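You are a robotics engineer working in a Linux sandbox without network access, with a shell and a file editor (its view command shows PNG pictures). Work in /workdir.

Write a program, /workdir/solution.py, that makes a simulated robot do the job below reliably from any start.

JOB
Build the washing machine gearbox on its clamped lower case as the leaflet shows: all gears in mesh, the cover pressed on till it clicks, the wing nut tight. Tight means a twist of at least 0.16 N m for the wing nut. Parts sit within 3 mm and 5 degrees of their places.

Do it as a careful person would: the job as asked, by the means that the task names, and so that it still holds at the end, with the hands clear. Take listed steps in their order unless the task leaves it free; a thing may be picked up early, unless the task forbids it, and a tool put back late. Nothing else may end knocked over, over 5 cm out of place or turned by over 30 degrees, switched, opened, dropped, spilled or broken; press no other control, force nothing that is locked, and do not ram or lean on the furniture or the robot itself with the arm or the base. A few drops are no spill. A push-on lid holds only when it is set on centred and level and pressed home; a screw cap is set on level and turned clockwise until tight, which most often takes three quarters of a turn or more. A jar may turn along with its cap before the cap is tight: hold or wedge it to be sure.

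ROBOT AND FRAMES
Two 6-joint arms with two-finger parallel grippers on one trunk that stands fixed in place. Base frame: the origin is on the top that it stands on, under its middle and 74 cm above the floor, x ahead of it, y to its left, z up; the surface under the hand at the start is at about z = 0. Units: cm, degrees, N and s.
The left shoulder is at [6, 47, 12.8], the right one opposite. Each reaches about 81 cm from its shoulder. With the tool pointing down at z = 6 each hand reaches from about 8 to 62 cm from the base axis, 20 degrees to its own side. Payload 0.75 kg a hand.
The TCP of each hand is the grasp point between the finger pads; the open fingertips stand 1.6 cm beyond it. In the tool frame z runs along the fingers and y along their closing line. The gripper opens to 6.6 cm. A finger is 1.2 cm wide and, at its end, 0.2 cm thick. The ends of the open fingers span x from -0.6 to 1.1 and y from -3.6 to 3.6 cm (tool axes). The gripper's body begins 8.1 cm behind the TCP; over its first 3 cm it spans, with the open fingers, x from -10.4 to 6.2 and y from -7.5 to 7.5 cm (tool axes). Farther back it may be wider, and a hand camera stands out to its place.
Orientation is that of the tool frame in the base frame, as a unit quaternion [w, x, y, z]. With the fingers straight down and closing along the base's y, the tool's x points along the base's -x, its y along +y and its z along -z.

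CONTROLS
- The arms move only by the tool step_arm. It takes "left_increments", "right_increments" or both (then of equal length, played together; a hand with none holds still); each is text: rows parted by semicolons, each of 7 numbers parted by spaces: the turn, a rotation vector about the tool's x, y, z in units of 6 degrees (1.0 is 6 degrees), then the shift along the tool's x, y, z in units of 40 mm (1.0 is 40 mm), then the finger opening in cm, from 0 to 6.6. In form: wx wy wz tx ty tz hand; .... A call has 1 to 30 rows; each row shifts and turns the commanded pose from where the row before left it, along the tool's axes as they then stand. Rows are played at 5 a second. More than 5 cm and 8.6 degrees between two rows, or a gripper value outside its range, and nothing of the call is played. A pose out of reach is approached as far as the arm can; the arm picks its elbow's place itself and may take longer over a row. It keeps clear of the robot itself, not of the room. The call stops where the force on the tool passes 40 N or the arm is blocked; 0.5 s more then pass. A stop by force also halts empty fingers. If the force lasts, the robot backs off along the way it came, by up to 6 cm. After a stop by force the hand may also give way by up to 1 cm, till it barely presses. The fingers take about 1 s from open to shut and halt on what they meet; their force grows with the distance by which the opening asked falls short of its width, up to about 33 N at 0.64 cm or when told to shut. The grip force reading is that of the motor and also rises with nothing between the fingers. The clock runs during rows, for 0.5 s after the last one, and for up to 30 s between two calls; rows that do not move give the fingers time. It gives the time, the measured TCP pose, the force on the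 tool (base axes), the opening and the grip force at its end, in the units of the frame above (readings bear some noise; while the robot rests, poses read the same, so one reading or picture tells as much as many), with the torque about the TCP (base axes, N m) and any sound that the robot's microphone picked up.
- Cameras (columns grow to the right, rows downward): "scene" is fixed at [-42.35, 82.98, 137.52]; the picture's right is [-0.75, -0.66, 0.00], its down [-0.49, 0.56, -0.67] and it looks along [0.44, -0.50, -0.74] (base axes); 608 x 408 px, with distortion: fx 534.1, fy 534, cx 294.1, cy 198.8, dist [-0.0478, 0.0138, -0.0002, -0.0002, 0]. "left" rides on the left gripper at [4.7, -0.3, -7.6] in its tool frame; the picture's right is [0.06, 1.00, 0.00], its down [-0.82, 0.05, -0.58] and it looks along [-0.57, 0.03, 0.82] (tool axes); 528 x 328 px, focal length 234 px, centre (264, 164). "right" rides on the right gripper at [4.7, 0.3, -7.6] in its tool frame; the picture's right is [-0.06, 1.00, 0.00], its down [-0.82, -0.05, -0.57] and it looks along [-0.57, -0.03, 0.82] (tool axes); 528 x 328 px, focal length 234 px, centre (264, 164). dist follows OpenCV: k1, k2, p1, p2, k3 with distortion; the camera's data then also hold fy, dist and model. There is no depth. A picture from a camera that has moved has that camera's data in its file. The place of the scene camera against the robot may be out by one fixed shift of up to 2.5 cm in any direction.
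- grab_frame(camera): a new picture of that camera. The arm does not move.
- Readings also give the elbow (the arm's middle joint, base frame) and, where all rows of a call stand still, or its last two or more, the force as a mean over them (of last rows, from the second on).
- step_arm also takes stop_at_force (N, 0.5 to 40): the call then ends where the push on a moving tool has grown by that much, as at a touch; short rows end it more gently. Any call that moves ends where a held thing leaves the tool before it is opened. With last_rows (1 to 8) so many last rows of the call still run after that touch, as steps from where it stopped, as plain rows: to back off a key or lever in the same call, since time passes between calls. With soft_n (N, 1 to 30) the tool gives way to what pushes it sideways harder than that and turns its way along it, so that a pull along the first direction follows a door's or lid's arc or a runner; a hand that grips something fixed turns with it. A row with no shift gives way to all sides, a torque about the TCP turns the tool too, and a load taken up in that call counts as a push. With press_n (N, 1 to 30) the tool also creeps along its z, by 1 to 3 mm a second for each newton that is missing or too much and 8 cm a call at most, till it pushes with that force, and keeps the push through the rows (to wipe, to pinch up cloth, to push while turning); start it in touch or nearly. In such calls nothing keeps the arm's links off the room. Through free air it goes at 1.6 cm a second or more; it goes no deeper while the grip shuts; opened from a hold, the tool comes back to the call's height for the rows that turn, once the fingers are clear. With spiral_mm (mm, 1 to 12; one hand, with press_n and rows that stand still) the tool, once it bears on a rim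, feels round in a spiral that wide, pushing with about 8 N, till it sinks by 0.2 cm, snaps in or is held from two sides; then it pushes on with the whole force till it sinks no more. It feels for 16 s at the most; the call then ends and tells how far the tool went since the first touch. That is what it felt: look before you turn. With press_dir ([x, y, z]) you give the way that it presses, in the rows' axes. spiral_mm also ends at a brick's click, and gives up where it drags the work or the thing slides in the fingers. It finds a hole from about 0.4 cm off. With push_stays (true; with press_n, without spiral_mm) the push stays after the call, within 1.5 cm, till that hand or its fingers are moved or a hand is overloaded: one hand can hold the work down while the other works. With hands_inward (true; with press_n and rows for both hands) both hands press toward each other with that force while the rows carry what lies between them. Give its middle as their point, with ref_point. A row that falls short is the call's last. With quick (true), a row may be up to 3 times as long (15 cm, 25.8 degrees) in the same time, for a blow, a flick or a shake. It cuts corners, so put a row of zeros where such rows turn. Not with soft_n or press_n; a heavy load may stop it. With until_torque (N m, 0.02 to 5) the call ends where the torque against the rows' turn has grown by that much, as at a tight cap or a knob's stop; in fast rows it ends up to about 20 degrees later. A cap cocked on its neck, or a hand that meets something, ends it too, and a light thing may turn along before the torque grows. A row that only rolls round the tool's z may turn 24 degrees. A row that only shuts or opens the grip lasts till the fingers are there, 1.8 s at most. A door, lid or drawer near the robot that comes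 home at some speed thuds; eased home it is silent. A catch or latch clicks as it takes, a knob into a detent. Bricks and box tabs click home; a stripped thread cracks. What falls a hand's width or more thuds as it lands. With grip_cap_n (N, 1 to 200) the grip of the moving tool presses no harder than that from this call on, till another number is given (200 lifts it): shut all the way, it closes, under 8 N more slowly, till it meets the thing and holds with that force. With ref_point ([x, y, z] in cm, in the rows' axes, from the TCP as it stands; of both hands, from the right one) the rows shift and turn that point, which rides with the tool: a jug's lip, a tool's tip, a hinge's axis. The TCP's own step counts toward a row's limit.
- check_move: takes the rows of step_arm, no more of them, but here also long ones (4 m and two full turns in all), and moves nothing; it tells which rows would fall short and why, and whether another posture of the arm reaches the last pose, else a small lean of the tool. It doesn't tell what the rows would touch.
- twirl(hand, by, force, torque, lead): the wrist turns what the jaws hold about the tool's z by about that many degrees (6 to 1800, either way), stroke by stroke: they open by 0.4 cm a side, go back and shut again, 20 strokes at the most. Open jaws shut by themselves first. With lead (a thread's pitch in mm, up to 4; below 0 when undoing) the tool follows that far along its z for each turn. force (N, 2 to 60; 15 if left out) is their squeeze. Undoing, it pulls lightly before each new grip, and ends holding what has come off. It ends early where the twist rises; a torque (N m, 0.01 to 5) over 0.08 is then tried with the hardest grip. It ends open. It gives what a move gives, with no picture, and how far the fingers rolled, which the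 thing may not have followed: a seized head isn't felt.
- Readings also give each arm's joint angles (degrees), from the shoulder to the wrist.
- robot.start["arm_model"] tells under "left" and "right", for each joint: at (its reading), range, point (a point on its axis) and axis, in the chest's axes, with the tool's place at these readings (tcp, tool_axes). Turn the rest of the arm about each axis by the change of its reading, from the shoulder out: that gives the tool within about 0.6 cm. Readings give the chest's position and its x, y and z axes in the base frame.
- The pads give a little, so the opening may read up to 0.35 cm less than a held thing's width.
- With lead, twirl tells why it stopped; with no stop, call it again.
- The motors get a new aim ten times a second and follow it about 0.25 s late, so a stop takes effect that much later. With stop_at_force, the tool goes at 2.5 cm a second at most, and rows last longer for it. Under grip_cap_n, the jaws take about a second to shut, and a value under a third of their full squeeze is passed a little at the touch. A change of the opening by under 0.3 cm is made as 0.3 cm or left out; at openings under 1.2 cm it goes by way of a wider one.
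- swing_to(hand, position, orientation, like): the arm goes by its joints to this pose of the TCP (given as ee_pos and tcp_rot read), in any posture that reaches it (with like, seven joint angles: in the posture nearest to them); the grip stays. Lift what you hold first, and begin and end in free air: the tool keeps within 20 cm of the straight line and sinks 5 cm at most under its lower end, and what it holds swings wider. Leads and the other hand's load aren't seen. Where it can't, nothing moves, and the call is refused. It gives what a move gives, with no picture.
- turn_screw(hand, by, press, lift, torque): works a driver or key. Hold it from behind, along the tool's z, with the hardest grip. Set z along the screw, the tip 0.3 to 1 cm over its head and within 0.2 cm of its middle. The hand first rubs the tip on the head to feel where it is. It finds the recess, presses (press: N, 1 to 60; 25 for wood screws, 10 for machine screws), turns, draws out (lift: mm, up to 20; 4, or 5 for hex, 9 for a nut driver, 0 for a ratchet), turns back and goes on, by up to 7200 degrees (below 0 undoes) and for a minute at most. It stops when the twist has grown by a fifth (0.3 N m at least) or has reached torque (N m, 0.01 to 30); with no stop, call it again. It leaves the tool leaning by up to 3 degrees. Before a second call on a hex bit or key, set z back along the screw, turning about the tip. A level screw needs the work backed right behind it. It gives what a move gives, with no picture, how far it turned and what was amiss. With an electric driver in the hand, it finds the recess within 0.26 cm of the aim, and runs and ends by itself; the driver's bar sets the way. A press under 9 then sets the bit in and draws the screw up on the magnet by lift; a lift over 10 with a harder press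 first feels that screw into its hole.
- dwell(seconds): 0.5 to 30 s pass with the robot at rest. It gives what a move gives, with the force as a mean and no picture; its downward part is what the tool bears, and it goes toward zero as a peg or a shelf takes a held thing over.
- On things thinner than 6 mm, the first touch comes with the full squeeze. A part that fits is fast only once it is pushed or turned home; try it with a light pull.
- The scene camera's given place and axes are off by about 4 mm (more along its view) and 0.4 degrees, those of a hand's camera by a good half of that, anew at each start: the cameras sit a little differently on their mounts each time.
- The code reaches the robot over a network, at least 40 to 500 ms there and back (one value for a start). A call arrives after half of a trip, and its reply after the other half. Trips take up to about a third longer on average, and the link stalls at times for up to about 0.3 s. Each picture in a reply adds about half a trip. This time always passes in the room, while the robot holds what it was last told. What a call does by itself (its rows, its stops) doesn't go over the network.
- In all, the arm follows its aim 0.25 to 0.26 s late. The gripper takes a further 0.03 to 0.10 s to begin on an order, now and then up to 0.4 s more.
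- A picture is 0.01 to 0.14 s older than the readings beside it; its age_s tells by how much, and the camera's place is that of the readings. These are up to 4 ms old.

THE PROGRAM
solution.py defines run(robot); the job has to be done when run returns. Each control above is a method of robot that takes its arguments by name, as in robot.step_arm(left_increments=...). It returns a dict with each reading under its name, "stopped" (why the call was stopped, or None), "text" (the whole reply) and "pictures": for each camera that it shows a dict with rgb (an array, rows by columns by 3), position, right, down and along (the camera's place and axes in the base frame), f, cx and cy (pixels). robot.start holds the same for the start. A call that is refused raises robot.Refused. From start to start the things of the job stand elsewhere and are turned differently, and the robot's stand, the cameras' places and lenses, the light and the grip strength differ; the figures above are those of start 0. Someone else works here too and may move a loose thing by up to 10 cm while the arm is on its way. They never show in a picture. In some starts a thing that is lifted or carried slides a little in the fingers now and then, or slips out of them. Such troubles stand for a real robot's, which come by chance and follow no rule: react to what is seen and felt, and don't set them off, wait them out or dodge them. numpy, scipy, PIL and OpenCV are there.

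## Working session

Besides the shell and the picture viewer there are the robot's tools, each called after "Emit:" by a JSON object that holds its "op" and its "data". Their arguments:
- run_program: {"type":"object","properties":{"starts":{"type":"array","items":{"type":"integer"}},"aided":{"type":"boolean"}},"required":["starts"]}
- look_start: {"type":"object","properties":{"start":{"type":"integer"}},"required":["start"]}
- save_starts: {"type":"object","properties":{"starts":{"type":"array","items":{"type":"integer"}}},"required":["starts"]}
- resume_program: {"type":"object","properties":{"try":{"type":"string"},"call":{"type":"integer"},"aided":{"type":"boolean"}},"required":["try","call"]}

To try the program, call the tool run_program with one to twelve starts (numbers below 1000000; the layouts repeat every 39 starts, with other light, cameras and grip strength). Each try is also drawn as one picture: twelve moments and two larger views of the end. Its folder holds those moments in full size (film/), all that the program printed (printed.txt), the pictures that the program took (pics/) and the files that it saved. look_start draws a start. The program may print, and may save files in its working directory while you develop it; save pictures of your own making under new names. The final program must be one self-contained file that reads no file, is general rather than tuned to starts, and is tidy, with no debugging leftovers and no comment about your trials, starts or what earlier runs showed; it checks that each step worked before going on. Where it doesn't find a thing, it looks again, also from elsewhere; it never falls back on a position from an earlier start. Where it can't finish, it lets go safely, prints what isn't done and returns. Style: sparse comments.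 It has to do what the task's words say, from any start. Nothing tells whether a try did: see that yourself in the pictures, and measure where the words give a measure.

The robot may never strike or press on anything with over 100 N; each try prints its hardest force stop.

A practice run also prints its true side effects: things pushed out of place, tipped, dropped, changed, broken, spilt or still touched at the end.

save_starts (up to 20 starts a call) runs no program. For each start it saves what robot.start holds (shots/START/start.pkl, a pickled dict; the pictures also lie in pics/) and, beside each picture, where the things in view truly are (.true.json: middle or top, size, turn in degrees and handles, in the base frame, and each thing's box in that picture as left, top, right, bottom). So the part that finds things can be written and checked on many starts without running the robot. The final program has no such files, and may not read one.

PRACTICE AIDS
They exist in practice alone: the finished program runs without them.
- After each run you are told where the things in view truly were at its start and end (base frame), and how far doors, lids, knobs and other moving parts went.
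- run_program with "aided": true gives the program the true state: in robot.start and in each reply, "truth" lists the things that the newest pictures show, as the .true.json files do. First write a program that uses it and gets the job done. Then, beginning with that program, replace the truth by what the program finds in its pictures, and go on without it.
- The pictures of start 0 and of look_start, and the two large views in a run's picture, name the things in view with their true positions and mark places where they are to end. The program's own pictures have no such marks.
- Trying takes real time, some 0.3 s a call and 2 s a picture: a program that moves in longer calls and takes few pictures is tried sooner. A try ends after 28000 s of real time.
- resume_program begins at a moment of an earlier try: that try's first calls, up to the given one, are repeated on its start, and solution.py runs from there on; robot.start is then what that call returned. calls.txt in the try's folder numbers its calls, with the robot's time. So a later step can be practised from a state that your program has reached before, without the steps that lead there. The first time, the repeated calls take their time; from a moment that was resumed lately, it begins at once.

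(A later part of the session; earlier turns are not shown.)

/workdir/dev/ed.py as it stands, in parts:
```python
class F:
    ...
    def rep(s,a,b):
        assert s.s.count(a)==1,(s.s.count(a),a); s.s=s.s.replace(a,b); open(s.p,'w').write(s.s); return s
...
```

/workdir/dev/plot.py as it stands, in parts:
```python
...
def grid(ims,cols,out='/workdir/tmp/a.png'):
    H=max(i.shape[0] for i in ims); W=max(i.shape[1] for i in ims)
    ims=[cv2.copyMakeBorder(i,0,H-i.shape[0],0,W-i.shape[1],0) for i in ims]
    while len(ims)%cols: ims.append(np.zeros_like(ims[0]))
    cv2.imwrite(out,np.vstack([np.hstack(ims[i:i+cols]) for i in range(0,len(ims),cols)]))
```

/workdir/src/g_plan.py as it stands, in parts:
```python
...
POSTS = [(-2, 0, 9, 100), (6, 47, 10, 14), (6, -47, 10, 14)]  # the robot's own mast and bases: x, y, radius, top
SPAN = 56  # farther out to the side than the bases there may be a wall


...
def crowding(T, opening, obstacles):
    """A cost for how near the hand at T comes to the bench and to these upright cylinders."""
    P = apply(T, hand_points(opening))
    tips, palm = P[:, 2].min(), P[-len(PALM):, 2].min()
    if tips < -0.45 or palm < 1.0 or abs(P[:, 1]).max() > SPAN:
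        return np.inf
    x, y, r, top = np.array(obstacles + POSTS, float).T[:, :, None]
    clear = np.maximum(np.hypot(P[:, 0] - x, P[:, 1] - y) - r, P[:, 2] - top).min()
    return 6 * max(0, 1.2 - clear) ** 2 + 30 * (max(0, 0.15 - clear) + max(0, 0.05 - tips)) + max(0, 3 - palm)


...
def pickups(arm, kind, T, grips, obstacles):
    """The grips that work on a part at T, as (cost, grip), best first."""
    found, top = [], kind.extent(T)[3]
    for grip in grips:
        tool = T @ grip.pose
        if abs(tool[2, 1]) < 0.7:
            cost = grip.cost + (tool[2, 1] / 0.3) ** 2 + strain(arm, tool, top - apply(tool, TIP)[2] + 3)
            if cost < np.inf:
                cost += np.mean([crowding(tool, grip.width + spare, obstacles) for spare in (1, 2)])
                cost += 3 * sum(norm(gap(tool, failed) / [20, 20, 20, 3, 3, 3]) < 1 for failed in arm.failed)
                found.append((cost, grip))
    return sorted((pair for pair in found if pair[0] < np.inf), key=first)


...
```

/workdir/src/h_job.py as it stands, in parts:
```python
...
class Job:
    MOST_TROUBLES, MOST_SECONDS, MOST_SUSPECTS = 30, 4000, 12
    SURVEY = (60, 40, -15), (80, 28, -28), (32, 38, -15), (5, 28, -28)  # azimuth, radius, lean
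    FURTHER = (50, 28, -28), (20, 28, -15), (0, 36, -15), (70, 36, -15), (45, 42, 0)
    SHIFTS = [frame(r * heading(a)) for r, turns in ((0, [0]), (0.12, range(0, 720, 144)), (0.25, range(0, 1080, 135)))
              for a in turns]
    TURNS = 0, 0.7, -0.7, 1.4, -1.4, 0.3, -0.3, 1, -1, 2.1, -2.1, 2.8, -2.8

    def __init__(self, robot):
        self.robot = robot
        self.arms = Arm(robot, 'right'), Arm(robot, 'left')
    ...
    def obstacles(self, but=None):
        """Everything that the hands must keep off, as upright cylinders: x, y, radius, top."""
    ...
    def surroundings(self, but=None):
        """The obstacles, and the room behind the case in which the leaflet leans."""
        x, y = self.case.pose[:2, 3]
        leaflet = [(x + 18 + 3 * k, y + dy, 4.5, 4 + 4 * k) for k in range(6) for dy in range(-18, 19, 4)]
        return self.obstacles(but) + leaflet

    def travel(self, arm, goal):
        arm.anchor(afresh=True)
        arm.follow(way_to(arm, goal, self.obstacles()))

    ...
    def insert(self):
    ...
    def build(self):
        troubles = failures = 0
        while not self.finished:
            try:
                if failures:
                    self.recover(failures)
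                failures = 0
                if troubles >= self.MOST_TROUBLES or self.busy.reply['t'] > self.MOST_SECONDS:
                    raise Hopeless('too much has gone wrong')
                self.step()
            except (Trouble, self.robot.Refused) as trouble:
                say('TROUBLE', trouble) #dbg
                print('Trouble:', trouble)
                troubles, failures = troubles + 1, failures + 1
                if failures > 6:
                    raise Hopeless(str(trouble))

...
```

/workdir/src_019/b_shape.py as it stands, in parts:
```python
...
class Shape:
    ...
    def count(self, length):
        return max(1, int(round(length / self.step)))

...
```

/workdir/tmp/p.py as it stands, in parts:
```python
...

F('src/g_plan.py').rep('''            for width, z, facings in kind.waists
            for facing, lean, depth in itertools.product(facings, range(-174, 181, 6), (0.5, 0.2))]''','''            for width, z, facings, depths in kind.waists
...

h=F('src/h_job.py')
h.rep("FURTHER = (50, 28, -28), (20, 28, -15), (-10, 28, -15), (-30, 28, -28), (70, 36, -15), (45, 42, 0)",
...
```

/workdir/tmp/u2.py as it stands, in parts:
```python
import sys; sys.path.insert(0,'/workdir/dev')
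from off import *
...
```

Emit:
{"op": "run_program", "data": {"starts": [42,44,46,47,55,56,57,58,39,43,45,50]}}

```text
start 42: the program ran to its end; ended at 996 s after 476 calls; force stops 0; side effects: none; picture: runs/020_start42/film.png
truly, at the start (base frame, cm): planet carrier middle [17.2, -6.9, 1.6], turned 21.0 degrees; planet gear middle [7.4, -10.0, 1.2], turned 127.0 degrees; planet gear middle [27.7, -4.0, 1.2], turned -81.0 degrees; planet gear middle [23.7, 12.5, 1.2], turned 138.0 degrees; planet gear middle [37.0, -24.9, 1.2], turned -138.0 degrees; sun gear shaft middle [15.5, 15.1, 4.0], turned 112.0 degrees; ring gear middle [43.3, 12.5, 0.8], turned -21.0 degrees; belt pulley middle [12.1, -29.1, 1.1], turned -165.0 degrees; gearbox cover middle [32.0, -40.2, 1.4], turned 8.0 degrees; wing nut middle [16.9, -17.8, 1.1], turned 158.0 degrees; black film capacitor middle [32.7, 43.0, 2.5], turned -90.0 degrees; blue can capacitor middle [27.7, 43.7, 2.4], turned -90.0 degrees; leaflet middle [53.8, 63.0, 13.3], turned -90.0 degrees; pink parts block middle [27.7, 37.5, 1.2], turned -90.0 degrees; leaflet middle [53.8, -21.0, 13.3], turned -90.0 degrees
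truly, at the end (base frame, cm): planet carrier middle [28.7, -21.0, 3.8], turned -2.0 degrees; planet gear middle [28.9, -18.0, 4.2], turned -80.0 degrees; planet gear middle [25.7, -20.9, 4.2], turned 131.0 degrees; ring gear middle [28.7, -21.0, 3.8], turned -90.0 degrees; belt pulley middle [28.7, -21.0, 8.7], turned 150.0 degrees; gearbox cover middle [28.7, -21.0, 6.0], turned 90.0 degrees; wing nut middle [28.7, -21.0, 10.9], turned 25.0 degrees; black film capacitor middle [32.7, 43.0, 2.5], turned -90.0 degrees; blue can capacitor middle [27.7, 43.7, 2.4], turned -90.0 degrees; pink parts block middle [27.7, 37.5, 1.2], turned -90.0 degrees; leaflet middle [53.8, -21.0, 13.3], turned -90.0 degrees; leaflet middle [53.8, 63.0, 13.3], turned -90.0 degrees
The gearbox is built.

start 44: the program ran to its end; ended at 1221 s after 505 calls; force stops 0; side effects: none; picture: runs/020_start44/film.png
truly, at the start (base frame, cm): planet carrier middle [42.2, 1.4, 1.6], turned 82.0 degrees; planet gear middle [31.7, 9.6, 1.2], turned 72.0 degrees; planet gear middle [39.0, 11.1, 1.2], turned -69.0 degrees; planet gear middle [29.3, -25.1, 1.2], turned 99.0 degrees; planet gear middle [11.7, -11.5, 1.2], turned -146.0 degrees; sun gear shaft middle [28.4, -0.8, 4.0], turned 111.0 degrees; ring gear middle [41.9, 23.2, 0.8], turned -4.0 degrees; belt pulley middle [25.8, -38.8, 1.1], turned -24.0 degrees; gearbox cover middle [45.8, -35.7, 1.4], turned -90.0 degrees; wing nut middle [47.7, -24.8, 1.1], turned -127.0 degrees; leaflet middle [64.0, -22.8, 13.3], turned -91.0 degrees; white relay middle [37.7, 36.7, 1.9], turned -90.0 degrees; buzzer middle [42.7, 35.5, 1.8], turned -90.0 degrees; control card middle [42.7, 41.0, 2.5], turned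 -90.0 degrees; ceramic fuse middle [32.7, 42.5, 2.1], turned -90.0 degrees; rectifier module middle [37.7, 43.0, 2.1], turned -90.0 degrees
truly, at the end (base frame, cm): ring gear middle [38.7, -16.0, 3.8], turned -90.0 degrees; belt pulley middle [38.7, -16.0, 8.7], turned -20.0 degrees; gearbox cover middle [38.7, -16.0, 6.0], turned -90.0 degrees; wing nut middle [38.7, -16.0, 10.9], turned -157.0 degrees; control card middle [42.7, 41.0, 2.5], turned -90.0 degrees; rectifier module middle [37.7, 43.0, 2.1], turned -90.0 degrees; white relay middle [37.7, 36.7, 1.9], turned -90.0 degrees; black film capacitor middle [42.7, 48.0, 2.5], turned -90.0 degrees; buzzer middle [42.7, 35.5, 1.8], turned -90.0 degrees; blue can capacitor middle [37.7, 48.7, 2.4], turned -90.0 degrees; pink parts block middle [37.7, 42.5, 1.2], turned -90.0 degrees; leaflet middle [64.0, -22.8, 13.3], turned -91.0 degrees; leaflet middle [63.8, 68.0, 13.3], turned -90.0 degrees
Trouble: the planet gear is not where it was
Trouble: the left arm stopped: stopped in row 15 (left hand): the held thing left the tool; the commanded pose is now the measured one
The gearbox is built.

start 46: the program ran to its end; ended at 1090 s after 531 calls; force stops 0; side effects: none; picture: runs/020_start46/film.png
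truly, at the start (base frame, cm): planet carrier middle [40.9, 4.2, 1.6], turned 84.0 degrees; planet gear middle [32.8, 14.4, 1.2], turned -18.0 degrees; planet gear middle [19.3, -12.2, 1.2], turned -117.0 degrees; planet gear middle [30.5, 30.7, 1.2], turned -175.0 degrees; planet gear middle [18.4, -5.9, 1.2], turned -45.0 degrees; sun gear shaft middle [16.6, 1.5, 4.0], turned -136.0 degrees; ring gear middle [46.3, 29.3, 0.8], turned -178.0 degrees; belt pulley middle [15.9, -27.2, 1.1], turned 75.0 degrees; gearbox cover middle [33.4, -32.6, 1.4], turned -116.0 degrees; wing nut middle [30.8, 1.1, 1.1], turned 153.0 degrees; leaflet middle [59.4, -9.1, 13.3], turned -90.0 degrees; buzzer middle [37.7, 40.5, 1.8], turned -90.0 degrees; white relay middle [32.7, 41.7, 1.9], turned -90.0 degrees; control card middle [37.7, 46.0, 2.5], turned -90.0 degrees; rectifier module middle [32.7, 48.0, 2.1], turned -90.0 degrees; ceramic fuse middle [27.7, 47.5, 2.1], turned -90.0 degrees
truly, at the end (base frame, cm): planet carrier middle [33.7, -11.0, 3.8], turned 88.0 degrees; planet gear middle [30.7, -10.8, 4.2], turned 160.0 degrees; planet gear middle [33.9, -8.0, 4.2], turned -50.0 degrees; ring gear middle [33.7, -11.0, 3.8], turned 90.0 degrees; belt pulley middle [33.7, -11.0, 8.7], turned 49.0 degrees; gearbox cover middle [33.7, -11.0, 6.0], turned -90.0 degrees; wing nut middle [33.7, -11.0, 10.9], turned -156.0 degrees; buzzer middle [37.7, 40.5, 1.8], turned -90.0 degrees; control card middle [37.7, 46.0, 2.5], turned -90.0 degrees; white relay middle [32.7, 41.7, 1.9], turned -90.0 degrees; rectifier module middle [32.7, 48.0, 2.1], turned -90.0 degrees; black film capacitor middle [37.7, 53.0, 2.5], turned -90.0 degrees; pink parts block middle [32.7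, 47.5, 1.2], turned -90.0 degrees; blue can capacitor middle [32.7, 53.7, 2.4], turned -90.0 degrees; ceramic fuse middle [27.7, 47.5, 2.1], turned -90.0 degrees; leaflet middle [59.4, -9.1, 13.3], turned -90.0 degrees
Trouble: the planet gear is not where it was
The gearbox is built.

start 47: the program ran to its end; ended at 1173 s after 537 calls; force stops 0; side effects: none; picture: runs/020_start47/film.png
truly, at the start (base frame, cm): planet carrier middle [38.7, 11.3, 1.6], turned 0.0 degrees; planet gear middle [37.2, -0.6, 1.2], turned -177.0 degrees; planet gear middle [23.6, 3.1, 1.2], turned -27.0 degrees; planet gear middle [17.8, -15.9, 1.2], turned 152.0 degrees; planet gear middle [14.5, 5.4, 1.2], turned -114.0 degrees; sun gear shaft middle [26.5, 20.1, 4.0], turned -128.0 degrees; ring gear middle [40.7, 29.1, 0.8], turned 88.0 degrees; belt pulley middle [24.7, -52.7, 1.1], turned 47.0 degrees; gearbox cover middle [6.9, -26.7, 1.4], turned -80.0 degrees; wing nut middle [43.1, -30.0, 1.1], turned 130.0 degrees; leaflet middle [58.8, -11.0, 13.3], turned -90.0 degrees; buzzer middle [37.7, 40.5, 1.8], turned -90.0 degrees; white relay middle [32.7, 41.7, 1.9], turned -90.0 degrees; control card middle [37.7, 46.0, 2.5], turned -90.0 degrees; ceramic fuse middle [27.7, 47.5, 2.1], turned -90.0 degrees; rectifier module middle [32.7, 48.0, 2.1], turned -90.0 degrees
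truly, at the end (base frame, cm): planet carrier middle [33.7, -11.0, 3.8], turned -2.0 degrees; planet gear middle [30.7, -10.8, 4.2], turned -110.0 degrees; ring gear middle [33.7, -11.0, 3.8], turned 90.0 degrees; belt pulley middle [33.6, -11.0, 8.7], turned 38.0 degrees; gearbox cover middle [33.7, -11.0, 6.0], turned -90.0 degrees; wing nut middle [33.7, -11.0, 10.9], turned -156.0 degrees; buzzer middle [37.7, 40.5, 1.8], turned -90.0 degrees; control card middle [37.7, 46.0, 2.5], turned -90.0 degrees; white relay middle [32.7, 41.7, 1.9], turned -90.0 degrees; rectifier module middle [32.7, 48.0, 2.1], turned -90.0 degrees; black film capacitor middle [37.7, 53.0, 2.5], turned -90.0 degrees; pink parts block middle [32.7, 47.5, 1.2], turned -90.0 degrees; blue can capacitor middle [32.7, 53.7, 2.4], turned -90.0 degrees; ceramic fuse middle [27.7, 47.5, 2.1], turned -90.0 degrees; leaflet middle [58.8, -11.0, 13.3], turned -90.0 degrees; leaflet middle [58.8, 73.0, 13.3], turned -90.0 degrees
The gearbox is built.

start 55: the program ran to its end; ended at 1192 s after 551 calls; force stops 0; side effects: none; picture: runs/020_start55/film.png
truly, at the start (base frame, cm): planet carrier middle [45.0, 9.7, 1.6], turned -86.0 degrees; planet gear middle [32.9, 17.3, 1.2], turned -37.0 degrees; planet gear middle [21.5, 1.9, 1.2], turned -53.0 degrees; planet gear middle [45.6, -19.0, 1.2], turned 164.0 degrees; planet gear middle [17.5, 17.6, 1.2], turned 72.0 degrees; sun gear shaft middle [26.7, 14.1, 4.0], turned 68.0 degrees; ring gear middle [50.8, 30.0, 0.8], turned 79.0 degrees; belt pulley middle [43.0, -34.1, 1.1], turned 87.0 degrees; gearbox cover middle [29.8, -25.4, 1.4], turned -103.0 degrees; wing nut middle [31.3, 5.4, 1.1], turned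 26.0 degrees; leaflet middle [62.5, -8.4, 13.3], turned -88.0 degrees; buzzer middle [42.7, 45.5, 1.8], turned -90.0 degrees; white relay middle [37.7, 46.7, 1.9], turned -90.0 degrees; control card middle [42.7, 51.0, 2.5], turned -90.0 degrees; ceramic fuse middle [32.7, 52.5, 2.1], turned -90.0 degrees; rectifier module middle [37.7, 53.0, 2.1], turned -90.0 degrees
truly, at the end (base frame, cm): planet carrier middle [38.7, -6.0, 3.8], turned -92.0 degrees; planet gear middle [35.7, -5.9, 4.2], turned 71.0 degrees; ring gear middle [38.7, -6.0, 3.8], turned 90.0 degrees; belt pulley middle [38.7, -6.0, 8.7], turned 88.0 degrees; gearbox cover middle [38.7, -6.0, 6.0], turned -90.0 degrees; wing nut middle [38.7, -6.0, 10.9], turned 31.0 degrees; rectifier module middle [37.7, 53.0, 2.1], turned -90.0 degrees; pink parts block middle [37.7, 52.5, 1.2], turned -90.0 degrees; ceramic fuse middle [32.7, 52.5, 2.1], turned -90.0 degrees; black film capacitor middle [42.7, 58.0, 2.5], turned -90.0 degrees; blue can capacitor middle [37.7, 58.7, 2.4], turned -90.0 degrees; leaflet middle [62.5, -8.4, 13.3], turned -88.0 degrees
Trouble: the sun gear shaft is not where it was
The gearbox is built.

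start 56: the program ran to its end; ended at 1205 s after 526 calls; force stops 0; side effects: none; picture: runs/020_start56/film.png
truly, at the start (base frame, cm): planet carrier middle [46.7, 7.1, 1.6], turned -76.0 degrees; planet gear middle [37.2, 27.3, 1.2], turned 20.0 degrees; planet gear middle [33.8, 1.5, 1.2], turned 161.0 degrees; planet gear middle [30.4, 17.0, 1.2], turned -130.0 degrees; sun gear shaft middle [49.0, 27.2, 4.0], turned -67.0 degrees; ring gear middle [20.5, 2.1, 0.8], turned -70.0 degrees; belt pulley middle [39.2, -42.6, 1.1], turned 83.0 degrees; gearbox cover middle [43.9, -26.9, 1.4], turned -71.0 degrees; wing nut middle [14.9, -14.0, 1.1], turned 44.0 degrees; leaflet middle [64.4, -8.3, 13.3], turned -89.0 degrees; white relay middle [37.7, 41.7, 1.9], turned -90.0 degrees
truly, at the end (base frame, cm): sun gear shaft middle [38.7, -11.0, 7.0], turned -48.0 degrees; ring gear middle [38.7, -11.0, 3.8], turned -90.0 degrees; belt pulley middle [38.7, -11.0, 8.7], turned 84.0 degrees; gearbox cover middle [38.7, -11.0, 6.0], turned -90.0 degrees; wing nut middle [38.7, -11.0, 10.9], turned 24.0 degrees; buzzer middle [42.7, 40.5, 1.8], turned -90.0 degrees; control card middle [42.7, 46.0, 2.5], turned -90.0 degrees; white relay middle [37.7, 41.7, 1.9], turned -90.0 degrees; rectifier module middle [37.7, 48.0, 2.1], turned -90.0 degrees; ceramic fuse middle [32.7, 47.5, 2.1], turned -90.0 degrees; black film capacitor middle [42.7, 53.0, 2.5], turned -90.0 degrees; pink parts block middle [37.7, 47.5, 1.2], turned -90.0 degrees; blue can capacitor middle [37.7, 53.7, 2.4], turned -90.0 degrees; leaflet middle [63.8, 73.0, 13.3], turned -90.0 degrees; leaflet middle [64.4, -8.3, 13.3], turned -89.0 degrees
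The gearbox is built.

start 57: the program ran to its end; ended at 1180 s after 547 calls; force stops 0; side effects: none; picture: runs/020_start57/film.png
truly, at the start (base frame, cm): planet carrier middle [17.4, -6.5, 1.6], turned 97.0 degrees; planet gear middle [37.1, 7.4, 1.2], turned 142.0 degrees; planet gear middle [25.4, 22.3, 1.2], turned 26.0 degrees; planet gear middle [28.5, -26.2, 1.2], turned 164.0 degrees; planet gear middle [49.9, -11.1, 1.2], turned -111.0 degrees; sun gear shaft middle [30.4, 11.6, 4.0], turned 52.0 degrees; ring gear middle [47.5, 23.4, 0.8], turned -16.0 degrees; belt pulley middle [49.3, -44.0, 1.1], turned -151.0 degrees; gearbox cover middle [42.4, -25.4, 1.4], turned -111.0 degrees; wing nut middle [17.1, -36.2, 1.1], turned -178.0 degrees; leaflet middle [64.6, -7.7, 13.3], turned -88.0 degrees; white relay middle [37.7, 46.7, 1.9], turned -90.0 degrees; buzzer middle [42.7, 45.5, 1.8], turned -90.0 degrees; control card middle [42.7, 51.0, 2.5], turned -90.0 degrees; ceramic fuse middle [32.7, 52.5, 2.1], turned -90.0 degrees; rectifier module middle [37.7, 53.0, 2.1], turned -90.0 degrees
truly, at the end (base frame, cm): ring gear middle [38.7, -6.0, 3.8], turned -90.0 degrees; belt pulley middle [38.7, -6.0, 8.7], turned -139.0 degrees; gearbox cover middle [38.7, -6.0, 6.0], turned -90.0 degrees; wing nut middle [38.7, -6.0, 10.9], turned -153.0 degrees; buzzer middle [42.7, 45.5, 1.8], turned -90.0 degrees; white relay middle [37.7, 46.7, 1.9], turned -90.0 degrees; control card middle [42.7, 51.0, 2.5], turned -90.0 degrees; rectifier module middle [37.7, 53.0, 2.1], turned -90.0 degrees; ceramic fuse middle [32.7, 52.5, 2.1], turned -90.0 degrees; pink parts block middle [37.7, 52.5, 1.2], turned -90.0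 degrees; leaflet middle [64.6, -7.7, 13.3], turned -88.0 degrees
Trouble: the fingers did not close on the wing nut as they should
The gearbox is built.

start 58: the program ran to its end; ended at 1064 s after 484 calls; force stops 0; side effects: none; picture: runs/020_start58/film.png
truly, at the start (base frame, cm): planet carrier middle [14.4, 8.8, 1.6], turned -121.0 degrees; planet gear middle [17.2, -5.5, 1.2], turned 117.0 degrees; planet gear middle [27.0, 8.3, 1.2], turned -63.0 degrees; planet gear middle [48.3, -9.2, 1.2], turned 151.0 degrees; planet gear middle [23.5, -15.7, 1.2], turned 164.0 degrees; sun gear shaft middle [43.5, 1.3, 4.0], turned -77.0 degrees; ring gear middle [45.7, 18.3, 0.8], turned -97.0 degrees; belt pulley middle [38.5, -44.5, 1.1], turned -115.0 degrees; gearbox cover middle [37.2, -27.9, 1.4], turned -161.0 degrees; wing nut middle [27.9, -40.6, 1.1], turned 66.0 degrees; leaflet middle [63.3, -15.6, 13.3], turned -87.0 degrees; white relay middle [37.7, 41.7, 1.9], turned -90.0 degrees; buzzer middle [42.7, 40.5, 1.8], turned -90.0 degrees; control card middle [42.7, 46.0, 2.5], turned -90.0 degrees; ceramic fuse middle [32.7, 47.5, 2.1], turned -90.0 degrees; pink parts block middle [37.7, 47.5, 1.2], turned -90.0 degrees
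truly, at the end (base frame, cm): planet gear middle [35.7, -10.9, 4.2], turned 160.0 degrees; ring gear middle [38.7, -11.0, 3.8], turned -90.0 degrees; belt pulley middle [38.7, -11.0, 8.7], turned -98.0 degrees; gearbox cover middle [38.7, -11.0, 6.0], turned -90.0 degrees; wing nut middle [38.7, -11.0, 10.9], turned 27.0 degrees; control card middle [42.7, 46.0, 2.5], turned -90.0 degrees; buzzer middle [42.7, 40.5, 1.8], turned -90.0 degrees; white relay middle [37.7, 41.7, 1.9], turned -90.0 degrees; rectifier module middle [37.7, 48.0, 2.1], turned -90.0 degrees; ceramic fuse middle [32.7, 47.5, 2.1], turned -90.0 degrees; black film capacitor middle [42.7, 53.0, 2.5], turned -90.0 degrees; pink parts block middle [37.7, 47.5, 1.2], turned -90.0 degrees; blue can capacitor middle [37.7, 53.7, 2.4], turned -90.0 degrees; leaflet middle [63.3, -15.6, 13.3], turned -87.0 degrees; leaflet middle [63.8, 73.0, 13.3], turned -90.0 degrees
Trouble: the planet carrier is not where it was
Trouble: the planet carrier does not show in its seat
The gearbox is built.

start 39: the program ran to its end; ended at 1094 s after 502 calls; force stops 0; side effects: none; picture: runs/020_start39/film.png
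truly, at the start (base frame, cm): planet carrier middle [31.4, 9.4, 1.6], turned -66.0 degrees; planet gear middle [29.1, 20.6, 1.2], turned -68.0 degrees; planet gear middle [30.4, -2.4, 1.2], turned -14.0 degrees; planet gear middle [14.5, 9.4, 1.2], turned 40.0 degrees; planet gear middle [27.4, -12.6, 1.2], turned 21.0 degrees; sun gear shaft middle [19.9, -0.1, 4.0], turned -171.0 degrees; ring gear middle [45.6, 26.4, 0.8], turned 55.0 degrees; belt pulley middle [27.4, -23.2, 1.1], turned -93.0 degrees; gearbox cover middle [40.1, -29.2, 1.4], turned -98.0 degrees; wing nut middle [18.8, -26.9, 1.1], turned -15.0 degrees; leaflet middle [62.6, -7.0, 13.3], turned -88.0 degrees
truly, at the end (base frame, cm): ring gear middle [38.7, -6.0, 3.8], turned -90.0 degrees; belt pulley middle [38.7, -6.0, 8.7], turned -124.0 degrees; gearbox cover middle [38.7, -6.0, 6.0], turned -90.0 degrees; wing nut middle [38.7, -6.0, 10.9], turned 42.0 degrees; buzzer middle [42.7, 45.5, 1.8], turned -90.0 degrees; white relay middle [37.7, 46.7, 1.9], turned -90.0 degrees; control card middle [42.7, 51.0, 2.5], turned -90.0 degrees; pink parts block middle [37.7, 52.5, 1.2], turned -90.0 degrees; leaflet middle [62.6, -7.0, 13.3], turned -88.0 degrees
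The gearbox is built.

start 43: the program ran to its end; ended at 1063 s after 486 calls; force stops 0; side effects: none; picture: runs/020_start43/film.png
truly, at the start (base frame, cm): planet carrier middle [19.1, -18.3, 1.6], turned 96.0 degrees; planet gear middle [21.8, -7.0, 1.2], turned -151.0 degrees; planet gear middle [31.0, 0.0, 1.2], turned 17.0 degrees; planet gear middle [25.0, 2.1, 1.2], turned 95.0 degrees; planet gear middle [37.1, -12.0, 1.2], turned -135.0 degrees; sun gear shaft middle [28.1, -13.3, 4.0], turned 78.0 degrees; ring gear middle [47.6, 5.7, 0.8], turned 80.0 degrees; belt pulley middle [35.2, -60.0, 1.1], turned 55.0 degrees; gearbox cover middle [36.7, -42.4, 1.4], turned 139.0 degrees; wing nut middle [22.1, -52.3, 1.1], turned 6.0 degrees; white relay middle [37.7, 26.7, 1.9], turned -90.0 degrees; buzzer middle [42.7, 25.5, 1.8], turned -90.0 degrees; ceramic fuse middle [32.7, 32.5, 2.1], turned -90.0 degrees; rectifier module middle [37.7, 33.0, 2.1], turned -90.0 degrees; pink parts block middle [37.7, 32.5, 1.2], turned -90.0 degrees; blue can capacitor middle [37.7, 38.7, 2.4], turned -90.0 degrees
truly, at the end (base frame, cm): sun gear shaft middle [38.7, -26.0, 7.0], turned 56.0 degrees; ring gear middle [38.7, -26.0, 3.8], turned 90.0 degrees; belt pulley middle [35.2, -60.0, 1.1], turned 55.0 degrees; gearbox cover middle [38.7, -26.0, 6.0], turned 90.0 degrees; wing nut middle [22.1, -52.3, 1.1], turned 6.0 degrees; black film capacitor middle [42.7, 38.0, 2.5], turned -90.0 degrees; blue can capacitor middle [37.7, 38.7, 2.4], turned -90.0 degrees; rectifier module middle [37.7, 33.0, 2.1], turned -90.0 degrees; control card middle [42.7, 31.0, 2.5], turned -90.0 degrees; pink parts block middle [37.7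, 32.5, 1.2], turned -90.0 degrees; white relay middle [37.7, 26.7, 1.9], turned -90.0 degrees; buzzer middle [42.7, 25.5, 1.8], turned -90.0 degrees; leaflet middle [62.4, -27.2, 13.3], turned -97.0 degrees; leaflet middle [63.8, 58.0, 13.3], turned -90.0 degrees
Trouble: the planet gear is not where it was
Trouble: the belt pulley cannot be gripped as it seems to lie
Trouble: the belt pulley cannot be gripped as it seems to lie
Trouble: the belt pulley cannot be gripped as it seems to lie
Trouble: the belt pulley cannot be gripped as it seems to lie
Trouble: the belt pulley cannot be gripped as it seems to lie
Trouble: the belt pulley cannot be gripped as it seems to lie
Trouble: the belt pulley cannot be gripped as it seems to lie
Trouble: the belt pulley cannot be gripped as it seems to lie
Trouble: the belt pulley cannot be gripped as it seems to lie
Trouble: the belt pulley cannot be gripped as it seems to lie
Trouble: the belt pulley cannot be gripped as it seems to lie
Trouble: the belt pulley cannot be gripped as it seems to lie
Trouble: the belt pulley cannot be gripped as it seems to lie
Trouble: the belt pulley cannot be gripped as it seems to lie
Trouble: the belt pulley cannot be gripped as it seems to lie
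Trouble: the belt pulley cannot be gripped as it seems to lie
Trouble: the belt pulley cannot be gripped as it seems to lie
Trouble: the belt pulley cannot be gripped as it seems to lie
Trouble: the belt pulley cannot be gripped as it seems to lie
Trouble: the belt pulley cannot be gripped as it seems to lie
Trouble: the belt pulley cannot be gripped as it seems to lie
Trouble: the belt pulley cannot be gripped as it seems to lie
Trouble: the belt pulley cannot be gripped as it seems to lie
Trouble: the belt pulley cannot be gripped as it seems to lie
Trouble: the belt pulley cannot be gripped as it seems to lie
Trouble: the belt pulley cannot be gripped as it seems to lie
Trouble: the belt pulley cannot be gripped as it seems to lie
Trouble: the belt pulley cannot be gripped as it seems to lie
Trouble: the belt pulley cannot be gripped as it seems to lie
Giving up: too much has gone wrong
Not done: fitting the belt pulley, fitting the wing nut, tightening the wing nut

start 45: the program ran to its end; ended at 904 s after 440 calls; force stops 0; side effects: none; picture: runs/020_start45/film.png
truly, at the start (base frame, cm): planet carrier middle [22.7, -28.2, 1.6], turned 107.0 degrees; planet gear middle [29.7, -4.5, 1.2], turned 104.0 degrees; planet gear middle [32.7, 1.9, 1.2], turned -176.0 degrees; planet gear middle [38.3, 1.4, 1.2], turned -154.0 degrees; planet gear middle [19.1, -4.5, 1.2], turned -92.0 degrees; sun gear shaft middle [12.3, 8.3, 4.0], turned 168.0 degrees; ring gear middle [47.4, 17.6, 0.8], turned 70.0 degrees; belt pulley middle [26.0, -57.7, 1.1], turned -99.0 degrees; gearbox cover middle [40.1, -42.7, 1.4], turned -73.0 degrees; wing nut middle [18.3, -37.6, 1.1], turned 61.0 degrees; white relay middle [37.7, 31.7, 1.9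], turned -90.0 degrees; buzzer middle [42.7, 30.5, 1.8], turned -90.0 degrees; leaflet middle [63.0, -18.8, 13.3], turned -92.0 degrees; ceramic fuse middle [32.7, 37.5, 2.1], turned -90.0 degrees; control card middle [42.7, 36.0, 2.5], turned -90.0 degrees; rectifier module middle [37.7, 38.0, 2.1], turned -90.0 degrees
truly, at the end (base frame, cm): sun gear shaft middle [38.7, -21.0, 7.0], turned 148.0 degrees; ring gear middle [38.7, -21.0, 3.8], turned 90.0 degrees; belt pulley middle [26.0, -57.7, 1.1], turned -99.0 degrees; gearbox cover middle [38.7, -21.0, 6.0], turned -90.0 degrees; wing nut middle [18.3, -37.6, 1.1], turned 61.0 degrees; black film capacitor middle [42.7, 43.0, 2.5], turned -90.0 degrees; control card middle [42.7, 36.0, 2.5], turned -90.0 degrees; blue can capacitor middle [37.7, 43.7, 2.4], turned -90.0 degrees; rectifier module middle [37.7, 38.0, 2.1], turned -90.0 degrees; pink parts block middle [37.7, 37.5, 1.2], turned -90.0 degrees; ceramic fuse middle [32.7, 37.5, 2.1], turned -90.0 degrees; white relay middle [37.7, 31.7, 1.9], turned -90.0 degrees; buzzer middle [42.7, 30.5, 1.8], turned -90.0 degrees; leaflet middle [63.0, -18.8, 13.3], turned -92.0 degrees; leaflet middle [63.8, 63.0, 13.3], turned -90.0 degrees
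Trouble: the planet carrier is not where it was
Trouble: the belt pulley cannot be gripped as it seems to lie
Trouble: the belt pulley cannot be gripped as it seems to lie
Trouble: the belt pulley cannot be gripped as it seems to lie
Trouble: the belt pulley cannot be gripped as it seems to lie
Trouble: the belt pulley cannot be gripped as it seems to lie
Trouble: the belt pulley cannot be gripped as it seems to lie
Trouble: the belt pulley cannot be gripped as it seems to lie
Trouble: the belt pulley cannot be gripped as it seems to lie
Trouble: the belt pulley cannot be gripped as it seems to lie
Trouble: the belt pulley cannot be gripped as it seems to lie
Trouble: the belt pulley cannot be gripped as it seems to lie
Trouble: the belt pulley cannot be gripped as it seems to lie
Trouble: the belt pulley cannot be gripped as it seems to lie
Trouble: the belt pulley cannot be gripped as it seems to lie
Trouble: the belt pulley cannot be gripped as it seems to lie
Trouble: the belt pulley cannot be gripped as it seems to lie
Trouble: the belt pulley cannot be gripped as it seems to lie
Trouble: the belt pulley cannot be gripped as it seems to lie
Trouble: the belt pulley cannot be gripped as it seems to lie
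Trouble: the belt pulley cannot be gripped as it seems to lie
Trouble: the belt pulley cannot be gripped as it seems to lie
Trouble: the belt pulley cannot be gripped as it seems to lie
Trouble: the belt pulley cannot be gripped as it seems to lie
Trouble: the belt pulley cannot be gripped as it seems to lie
Trouble: the belt pulley cannot be gripped as it seems to lie
Trouble: the belt pulley cannot be gripped as it seems to lie
Trouble: the belt pulley cannot be gripped as it seems to lie
Trouble: the belt pulley cannot be gripped as it seems to lie
Trouble: the belt pulley cannot be gripped as it seems to lie
Giving up: too much has gone wrong
Not done: fitting the belt pulley, fitting the wing nut, tightening the wing nut

start 50: the program ran to its end; ended at 1227 s after 543 calls; force stops 0; side effects: none; picture: runs/020_start50/film.png
truly, at the start (base frame, cm): planet carrier middle [2.7, 20.6, 1.6], turned 170.0 degrees; planet gear middle [33.2, 19.1, 1.2], turned 94.0 degrees; planet gear middle [18.7, -11.2, 1.2], turned 22.0 degrees; planet gear middle [15.2, 1.7, 1.2], turned 74.0 degrees; planet gear middle [16.3, 9.8, 1.2], turned -100.0 degrees; sun gear shaft middle [35.6, 7.6, 4.0], turned -29.0 degrees; ring gear middle [21.4, 30.1, 0.8], turned 7.0 degrees; belt pulley middle [23.1, -48.1, 1.1], turned 120.0 degrees; gearbox cover middle [23.2, -26.5, 1.4], turned 104.0 degrees; wing nut middle [37.2, -0.8, 1.1], turned 87.0 degrees; leaflet middle [54.5, -7.8, 13.3], turned -92.0 degrees; buzzer middle [32.7, 45.5, 1.8], turned -90.0 degrees; white relay middle [27.7, 46.7, 1.9], turned -90.0 degrees; control card middle [32.7, 51.0, 2.5], turned -90.0 degrees; rectifier module middle [27.7, 53.0, 2.1], turned -90.0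 degrees; pink parts block middle [27.7, 52.5, 1.2], turned -90.0 degrees
truly, at the end (base frame, cm): planet carrier middle [28.7, -6.0, 3.8], turned -2.0 degrees; planet gear middle [25.7, -5.8, 4.2], turned -110.0 degrees; ring gear middle [28.7, -6.0, 3.8], turned 90.0 degrees; belt pulley middle [28.6, -6.0, 8.7], turned 155.0 degrees; gearbox cover middle [28.7, -6.0, 6.0], turned 90.0 degrees; wing nut middle [28.7, -6.0, 10.9], turned 43.0 degrees; buzzer middle [32.7, 45.5, 1.8], turned -90.0 degrees; control card middle [32.7, 51.0, 2.5], turned -90.0 degrees; white relay middle [27.7, 46.7, 1.9], turned -90.0 degrees; rectifier module middle [27.7, 53.0, 2.1], turned -90.0 degrees; black film capacitor middle [32.7, 58.0, 2.5], turned -90.0 degrees; pink parts block middle [27.7, 52.5, 1.2], turned -90.0 degrees; blue can capacitor middle [27.7, 58.7, 2.4], turned -90.0 degrees; ceramic fuse middle [22.7, 52.5, 2.1], turned -90.0 degrees; leaflet middle [54.5, -7.8, 13.3], turned -92.0 degrees; leaflet middle [53.8, 78.0, 13.3], turned -90.0 degrees
Trouble: the fingers did not close on the wing nut as they should
The gearbox is built.
```

```bash
cd /workdir; python3 - <<'E'
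import sys; sys.path.insert(0,'/workdir/dev')
from ed import F
F('src/g_plan.py').rep(" or abs(P[:, 1]).max() > SPAN:",":").rep("SPAN = 56  # farther out to the side than the bases there may be a wall\n","")
h=F('src/h_job.py')
h.rep('''"""The obstacles, and the room behind the case in which the leaflet leans."""''','''"""The obstacles, the leaflet that leans behind the clamped case, and the wall at the bench's end."""''')
h.rep('''        return self.obstacles(but) + leaflet
''','''        return self.obstacles(but) + leaflet + [(x, y - 553, 500, 100)]
''')
h.rep('''        if cost < np.inf:
            self.travel(arm, pose)''','''        if cost < np.inf and crowding(pose, 6.6, obstacles) < 10:
            self.travel(arm, pose)''')
h.rep("    MOST_TROUBLES, MOST_SECONDS, MOST_SUSPECTS = 30, 4000, 12\n","    MOST_TROUBLES = 12  # with any one part\n    MOST_SUSPECTS = 12  # in any one search\n    MOST_SECONDS = 4000\n")
h.rep("        troubles = failures = 0\n","        troubles, failures = [], 0\n")
h.rep("if troubles >= self.MOST_TROUBLES or","if troubles.count(len(self.built)) >= self.MOST_TROUBLES or")
h.rep("                troubles, failures = troubles + 1, failures + 1\n","                troubles.append(len(self.built))\n                failures += 1\n")
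E
head -3 runs/020_start57/calls.txt | cut -c1-250; ls runs/020_start57/pics | tail -70 | tr '\n' ' '
```

```text
1 0.9 s swing_to
2 5.0 s step_arm
3 6.0 s swing_to
376_right.json 376_right.png 383_right.json 383_right.png 386_right.json 386_right.png 391_right.json 391_right.png 402_right.json 402_right.png 406_right.json 406_right.png 408_right.json 408_right.png 411_right.json 411_right.png 420_right.json 420_right.png 423_right.json 423_right.png 425_right.json 425_right.png 427_right.json 427_right.png 432_right.json 432_right.png 435_right.json 435_right.png 440_right.json 440_right.png 443_right.json 443_right.png 445_right.json 445_right.png 447_right.json 447_right.png 452_right.json 452_right.png 456_right.json 456_right.png 459_right.json 459_right.png 468_right.json 468_right.png 475_right.json 475_right.png 485_right.json 485_right.png 495_right.json 495_right.png 505_right.json 505_right.png 514_right.json 514_right.png 524_right.json 524_right.png 533_right.json 533_right.png 544_right.json 544_right.png 553_right.json 553_right.png 563_right.json 563_right.png 575_right.json 575_right.png 584_right.json 584_right.png 602_right.json 602_right.png 
```

```bash
cd /workdir; cat > dev/pics.py <<'E'
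"""pics.py RUN FROM TO ...: the program's own pictures"""
import sys,glob,cv2,numpy as np; sys.path.insert(0,'/workdir/dev')
from plot import grid
a=sys.argv[1:]; ims=[]
while a:
    run,lo,hi=a[:3]; a=a[3:]
    for f in sorted(glob.glob(f'/workdir/runs/{run}/pics/*.png')):
        n=int(f.split('/')[-1].split('_')[0])
        if int(lo)<=n<=int(hi) and 'scene' not in f:
            im=(255*(cv2.imread(f)[::-1,::-1]/255.)**.75).astype(np.uint8); im=cv2.resize(im,(396,246),interpolation=cv2.INTER_AREA)
            cv2.putText(im,'%s #%d'%(run,n),(2,13),0,.45,(255,255,255),1); ims.append(im)
grid(ims[:16],4)
E
python3 dev/pics.py 020_start57 420 447; sed -n 395,402p runs/020_start57/calls.txt
```

```text
395 819.0 s grab_frame
396 822.1 s step_arm
397 822.3 s grab_frame
398 824.6 s step_arm
399 826.5 s step_arm
400 828.3 s step_arm
401 830.6 s step_arm
402 830.8 s grab_frame
```

View /workdir/tmp/a.png

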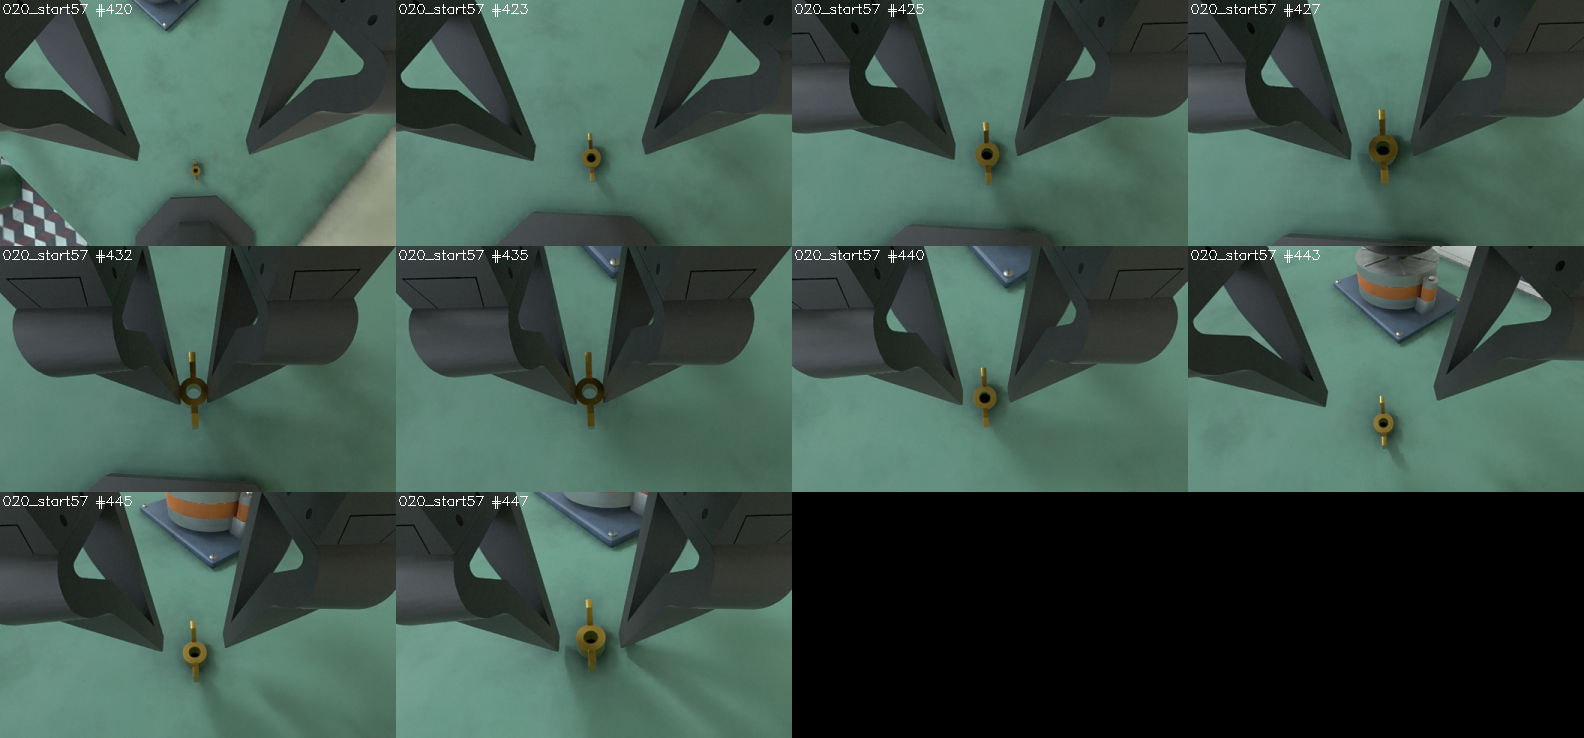

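```bash
cd /workdir; python3 dev/pics.py 020_start57 403 419 020_start58 30 80; sed -n 409,419p runs/020_start57/calls.txt | tr '\n' ';'; grep -h -A1 "grasp wing" runs/017_*/say.txt | grep -v '^--' | cut -c1-150 | paste - - | sed -E 's/\[[0-9]+ [0-9]+s\]//g; s/ +/ /g; s/\{T.*width/ width/' | head -20
```

```text
409 845.2 s step_arm;410 847.1 s step_arm;411 849.1 s step_arm;412 852.6 s step_arm;413 858.2 s step_arm;414 859.3 s step_arm;415 860.6 s step_arm;416 863.4 s step_arm;417 863.6 s grab_frame;418 866.8 s step_arm;419 867.8 s swing_to; grasp wing nut right miss [-0.01 -0. 0.07] q [ 58. -6. 141. -2. 44. 74.]  width 1.60
 grasp wing nut right miss [-0.03 -0.07 -0.08] q [ 12. 7. 125. -1. 49. -48.]  width 1.57
 grasp wing nut right miss [ 0.03 -0.04 -0.01] q [ 60. 27. 89. -4. 61. -80.]  width 3.96
 grasp wing nut right miss [ 0.01 -0.04 0.14] q [ 66. 22. 100. -4. 55. -85.]  width 1.58
 grasp wing nut right miss [-0.02 -0.05 0.14] q [56. 47. 54. 1. 77. 56.]  width 4.06
 grasp wing nut right miss [-0.03 0.02 -0. ] q [ 44. 14. 114. 1. 50. 87.]  width 1.58
 grasp wing nut right miss [ 0.07 0. -0.02] q [ 55. 10. 120. -2. 51. -45.]  width 1.59
 grasp wing nut right miss [-0.04 -0.01 0.09] q [47. 43. 65. 2. 70. -3.]  width 1.57
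 grasp wing nut right miss [-0.02 -0. -0.02] q [ 58. 6. 126. -1. 47. 63.]  width 1.57
 grasp wing nut right miss [-0.04 0.07 0.02] q [ 72. -4. 138. 2. 46. -57.]  width 1.59
 grasp wing nut right miss [-0.01 -0.03 0.04] q [-13. -6. 143. -4. 59. -13.]  width 1.58
 grasp wing nut right miss [ 0.04 -0. 0.12] q [ 58. 8. 123. 1. 50. 1.]  width 1.58
 grasp wing nut right miss [-0. 0.02 0.03] q [ 46. -9. 146. -10. 58. -12.]  width 1.58
 grasp wing nut right miss [-0.03 -0.01 0.05] q [ 21. 8. 123. -4. 49. 1.]  width 1.58
 grasp wing nut right miss [ 0.03 0. -0.01] q [ 77. -3. 141. 2. 67. -2.]  width 4.06
 grasp wing nut right miss [-0.02 -0.03 -0.04] q [ 71. 7. 125. 3. 49. 89.]  width 1.57
```

View /workdir/tmp/a.png

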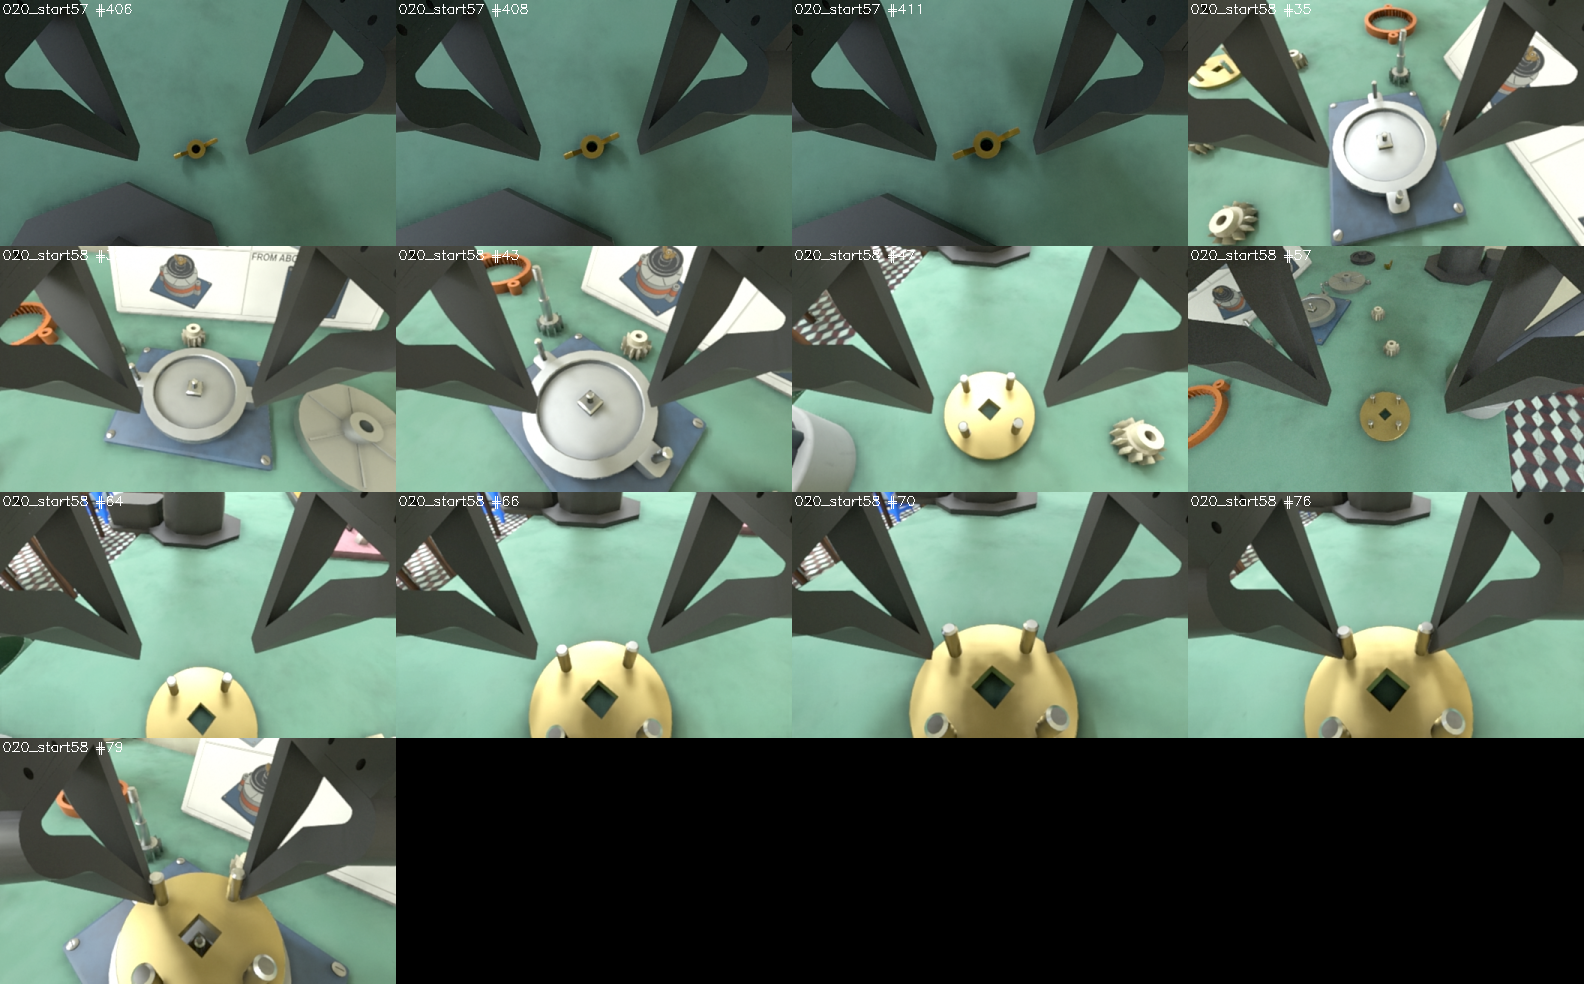

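```bash
cd /workdir; python3 dev/pics.py 020_start58 80 125; python3 - <<'E'
import cv2
im=cv2.imread('/workdir/runs/020_start58/pics/047_right.png')[::-1,::-1,::-1]
print([tuple(map(int,im[y,x])) for x,y in ((260,180),(220,220),(300,220),(260,260),(150,280))])
E
```

```text
[(255, 255, 253), (255, 255, 213), (255, 255, 168), (220, 197, 112), (124, 186, 155)]
```

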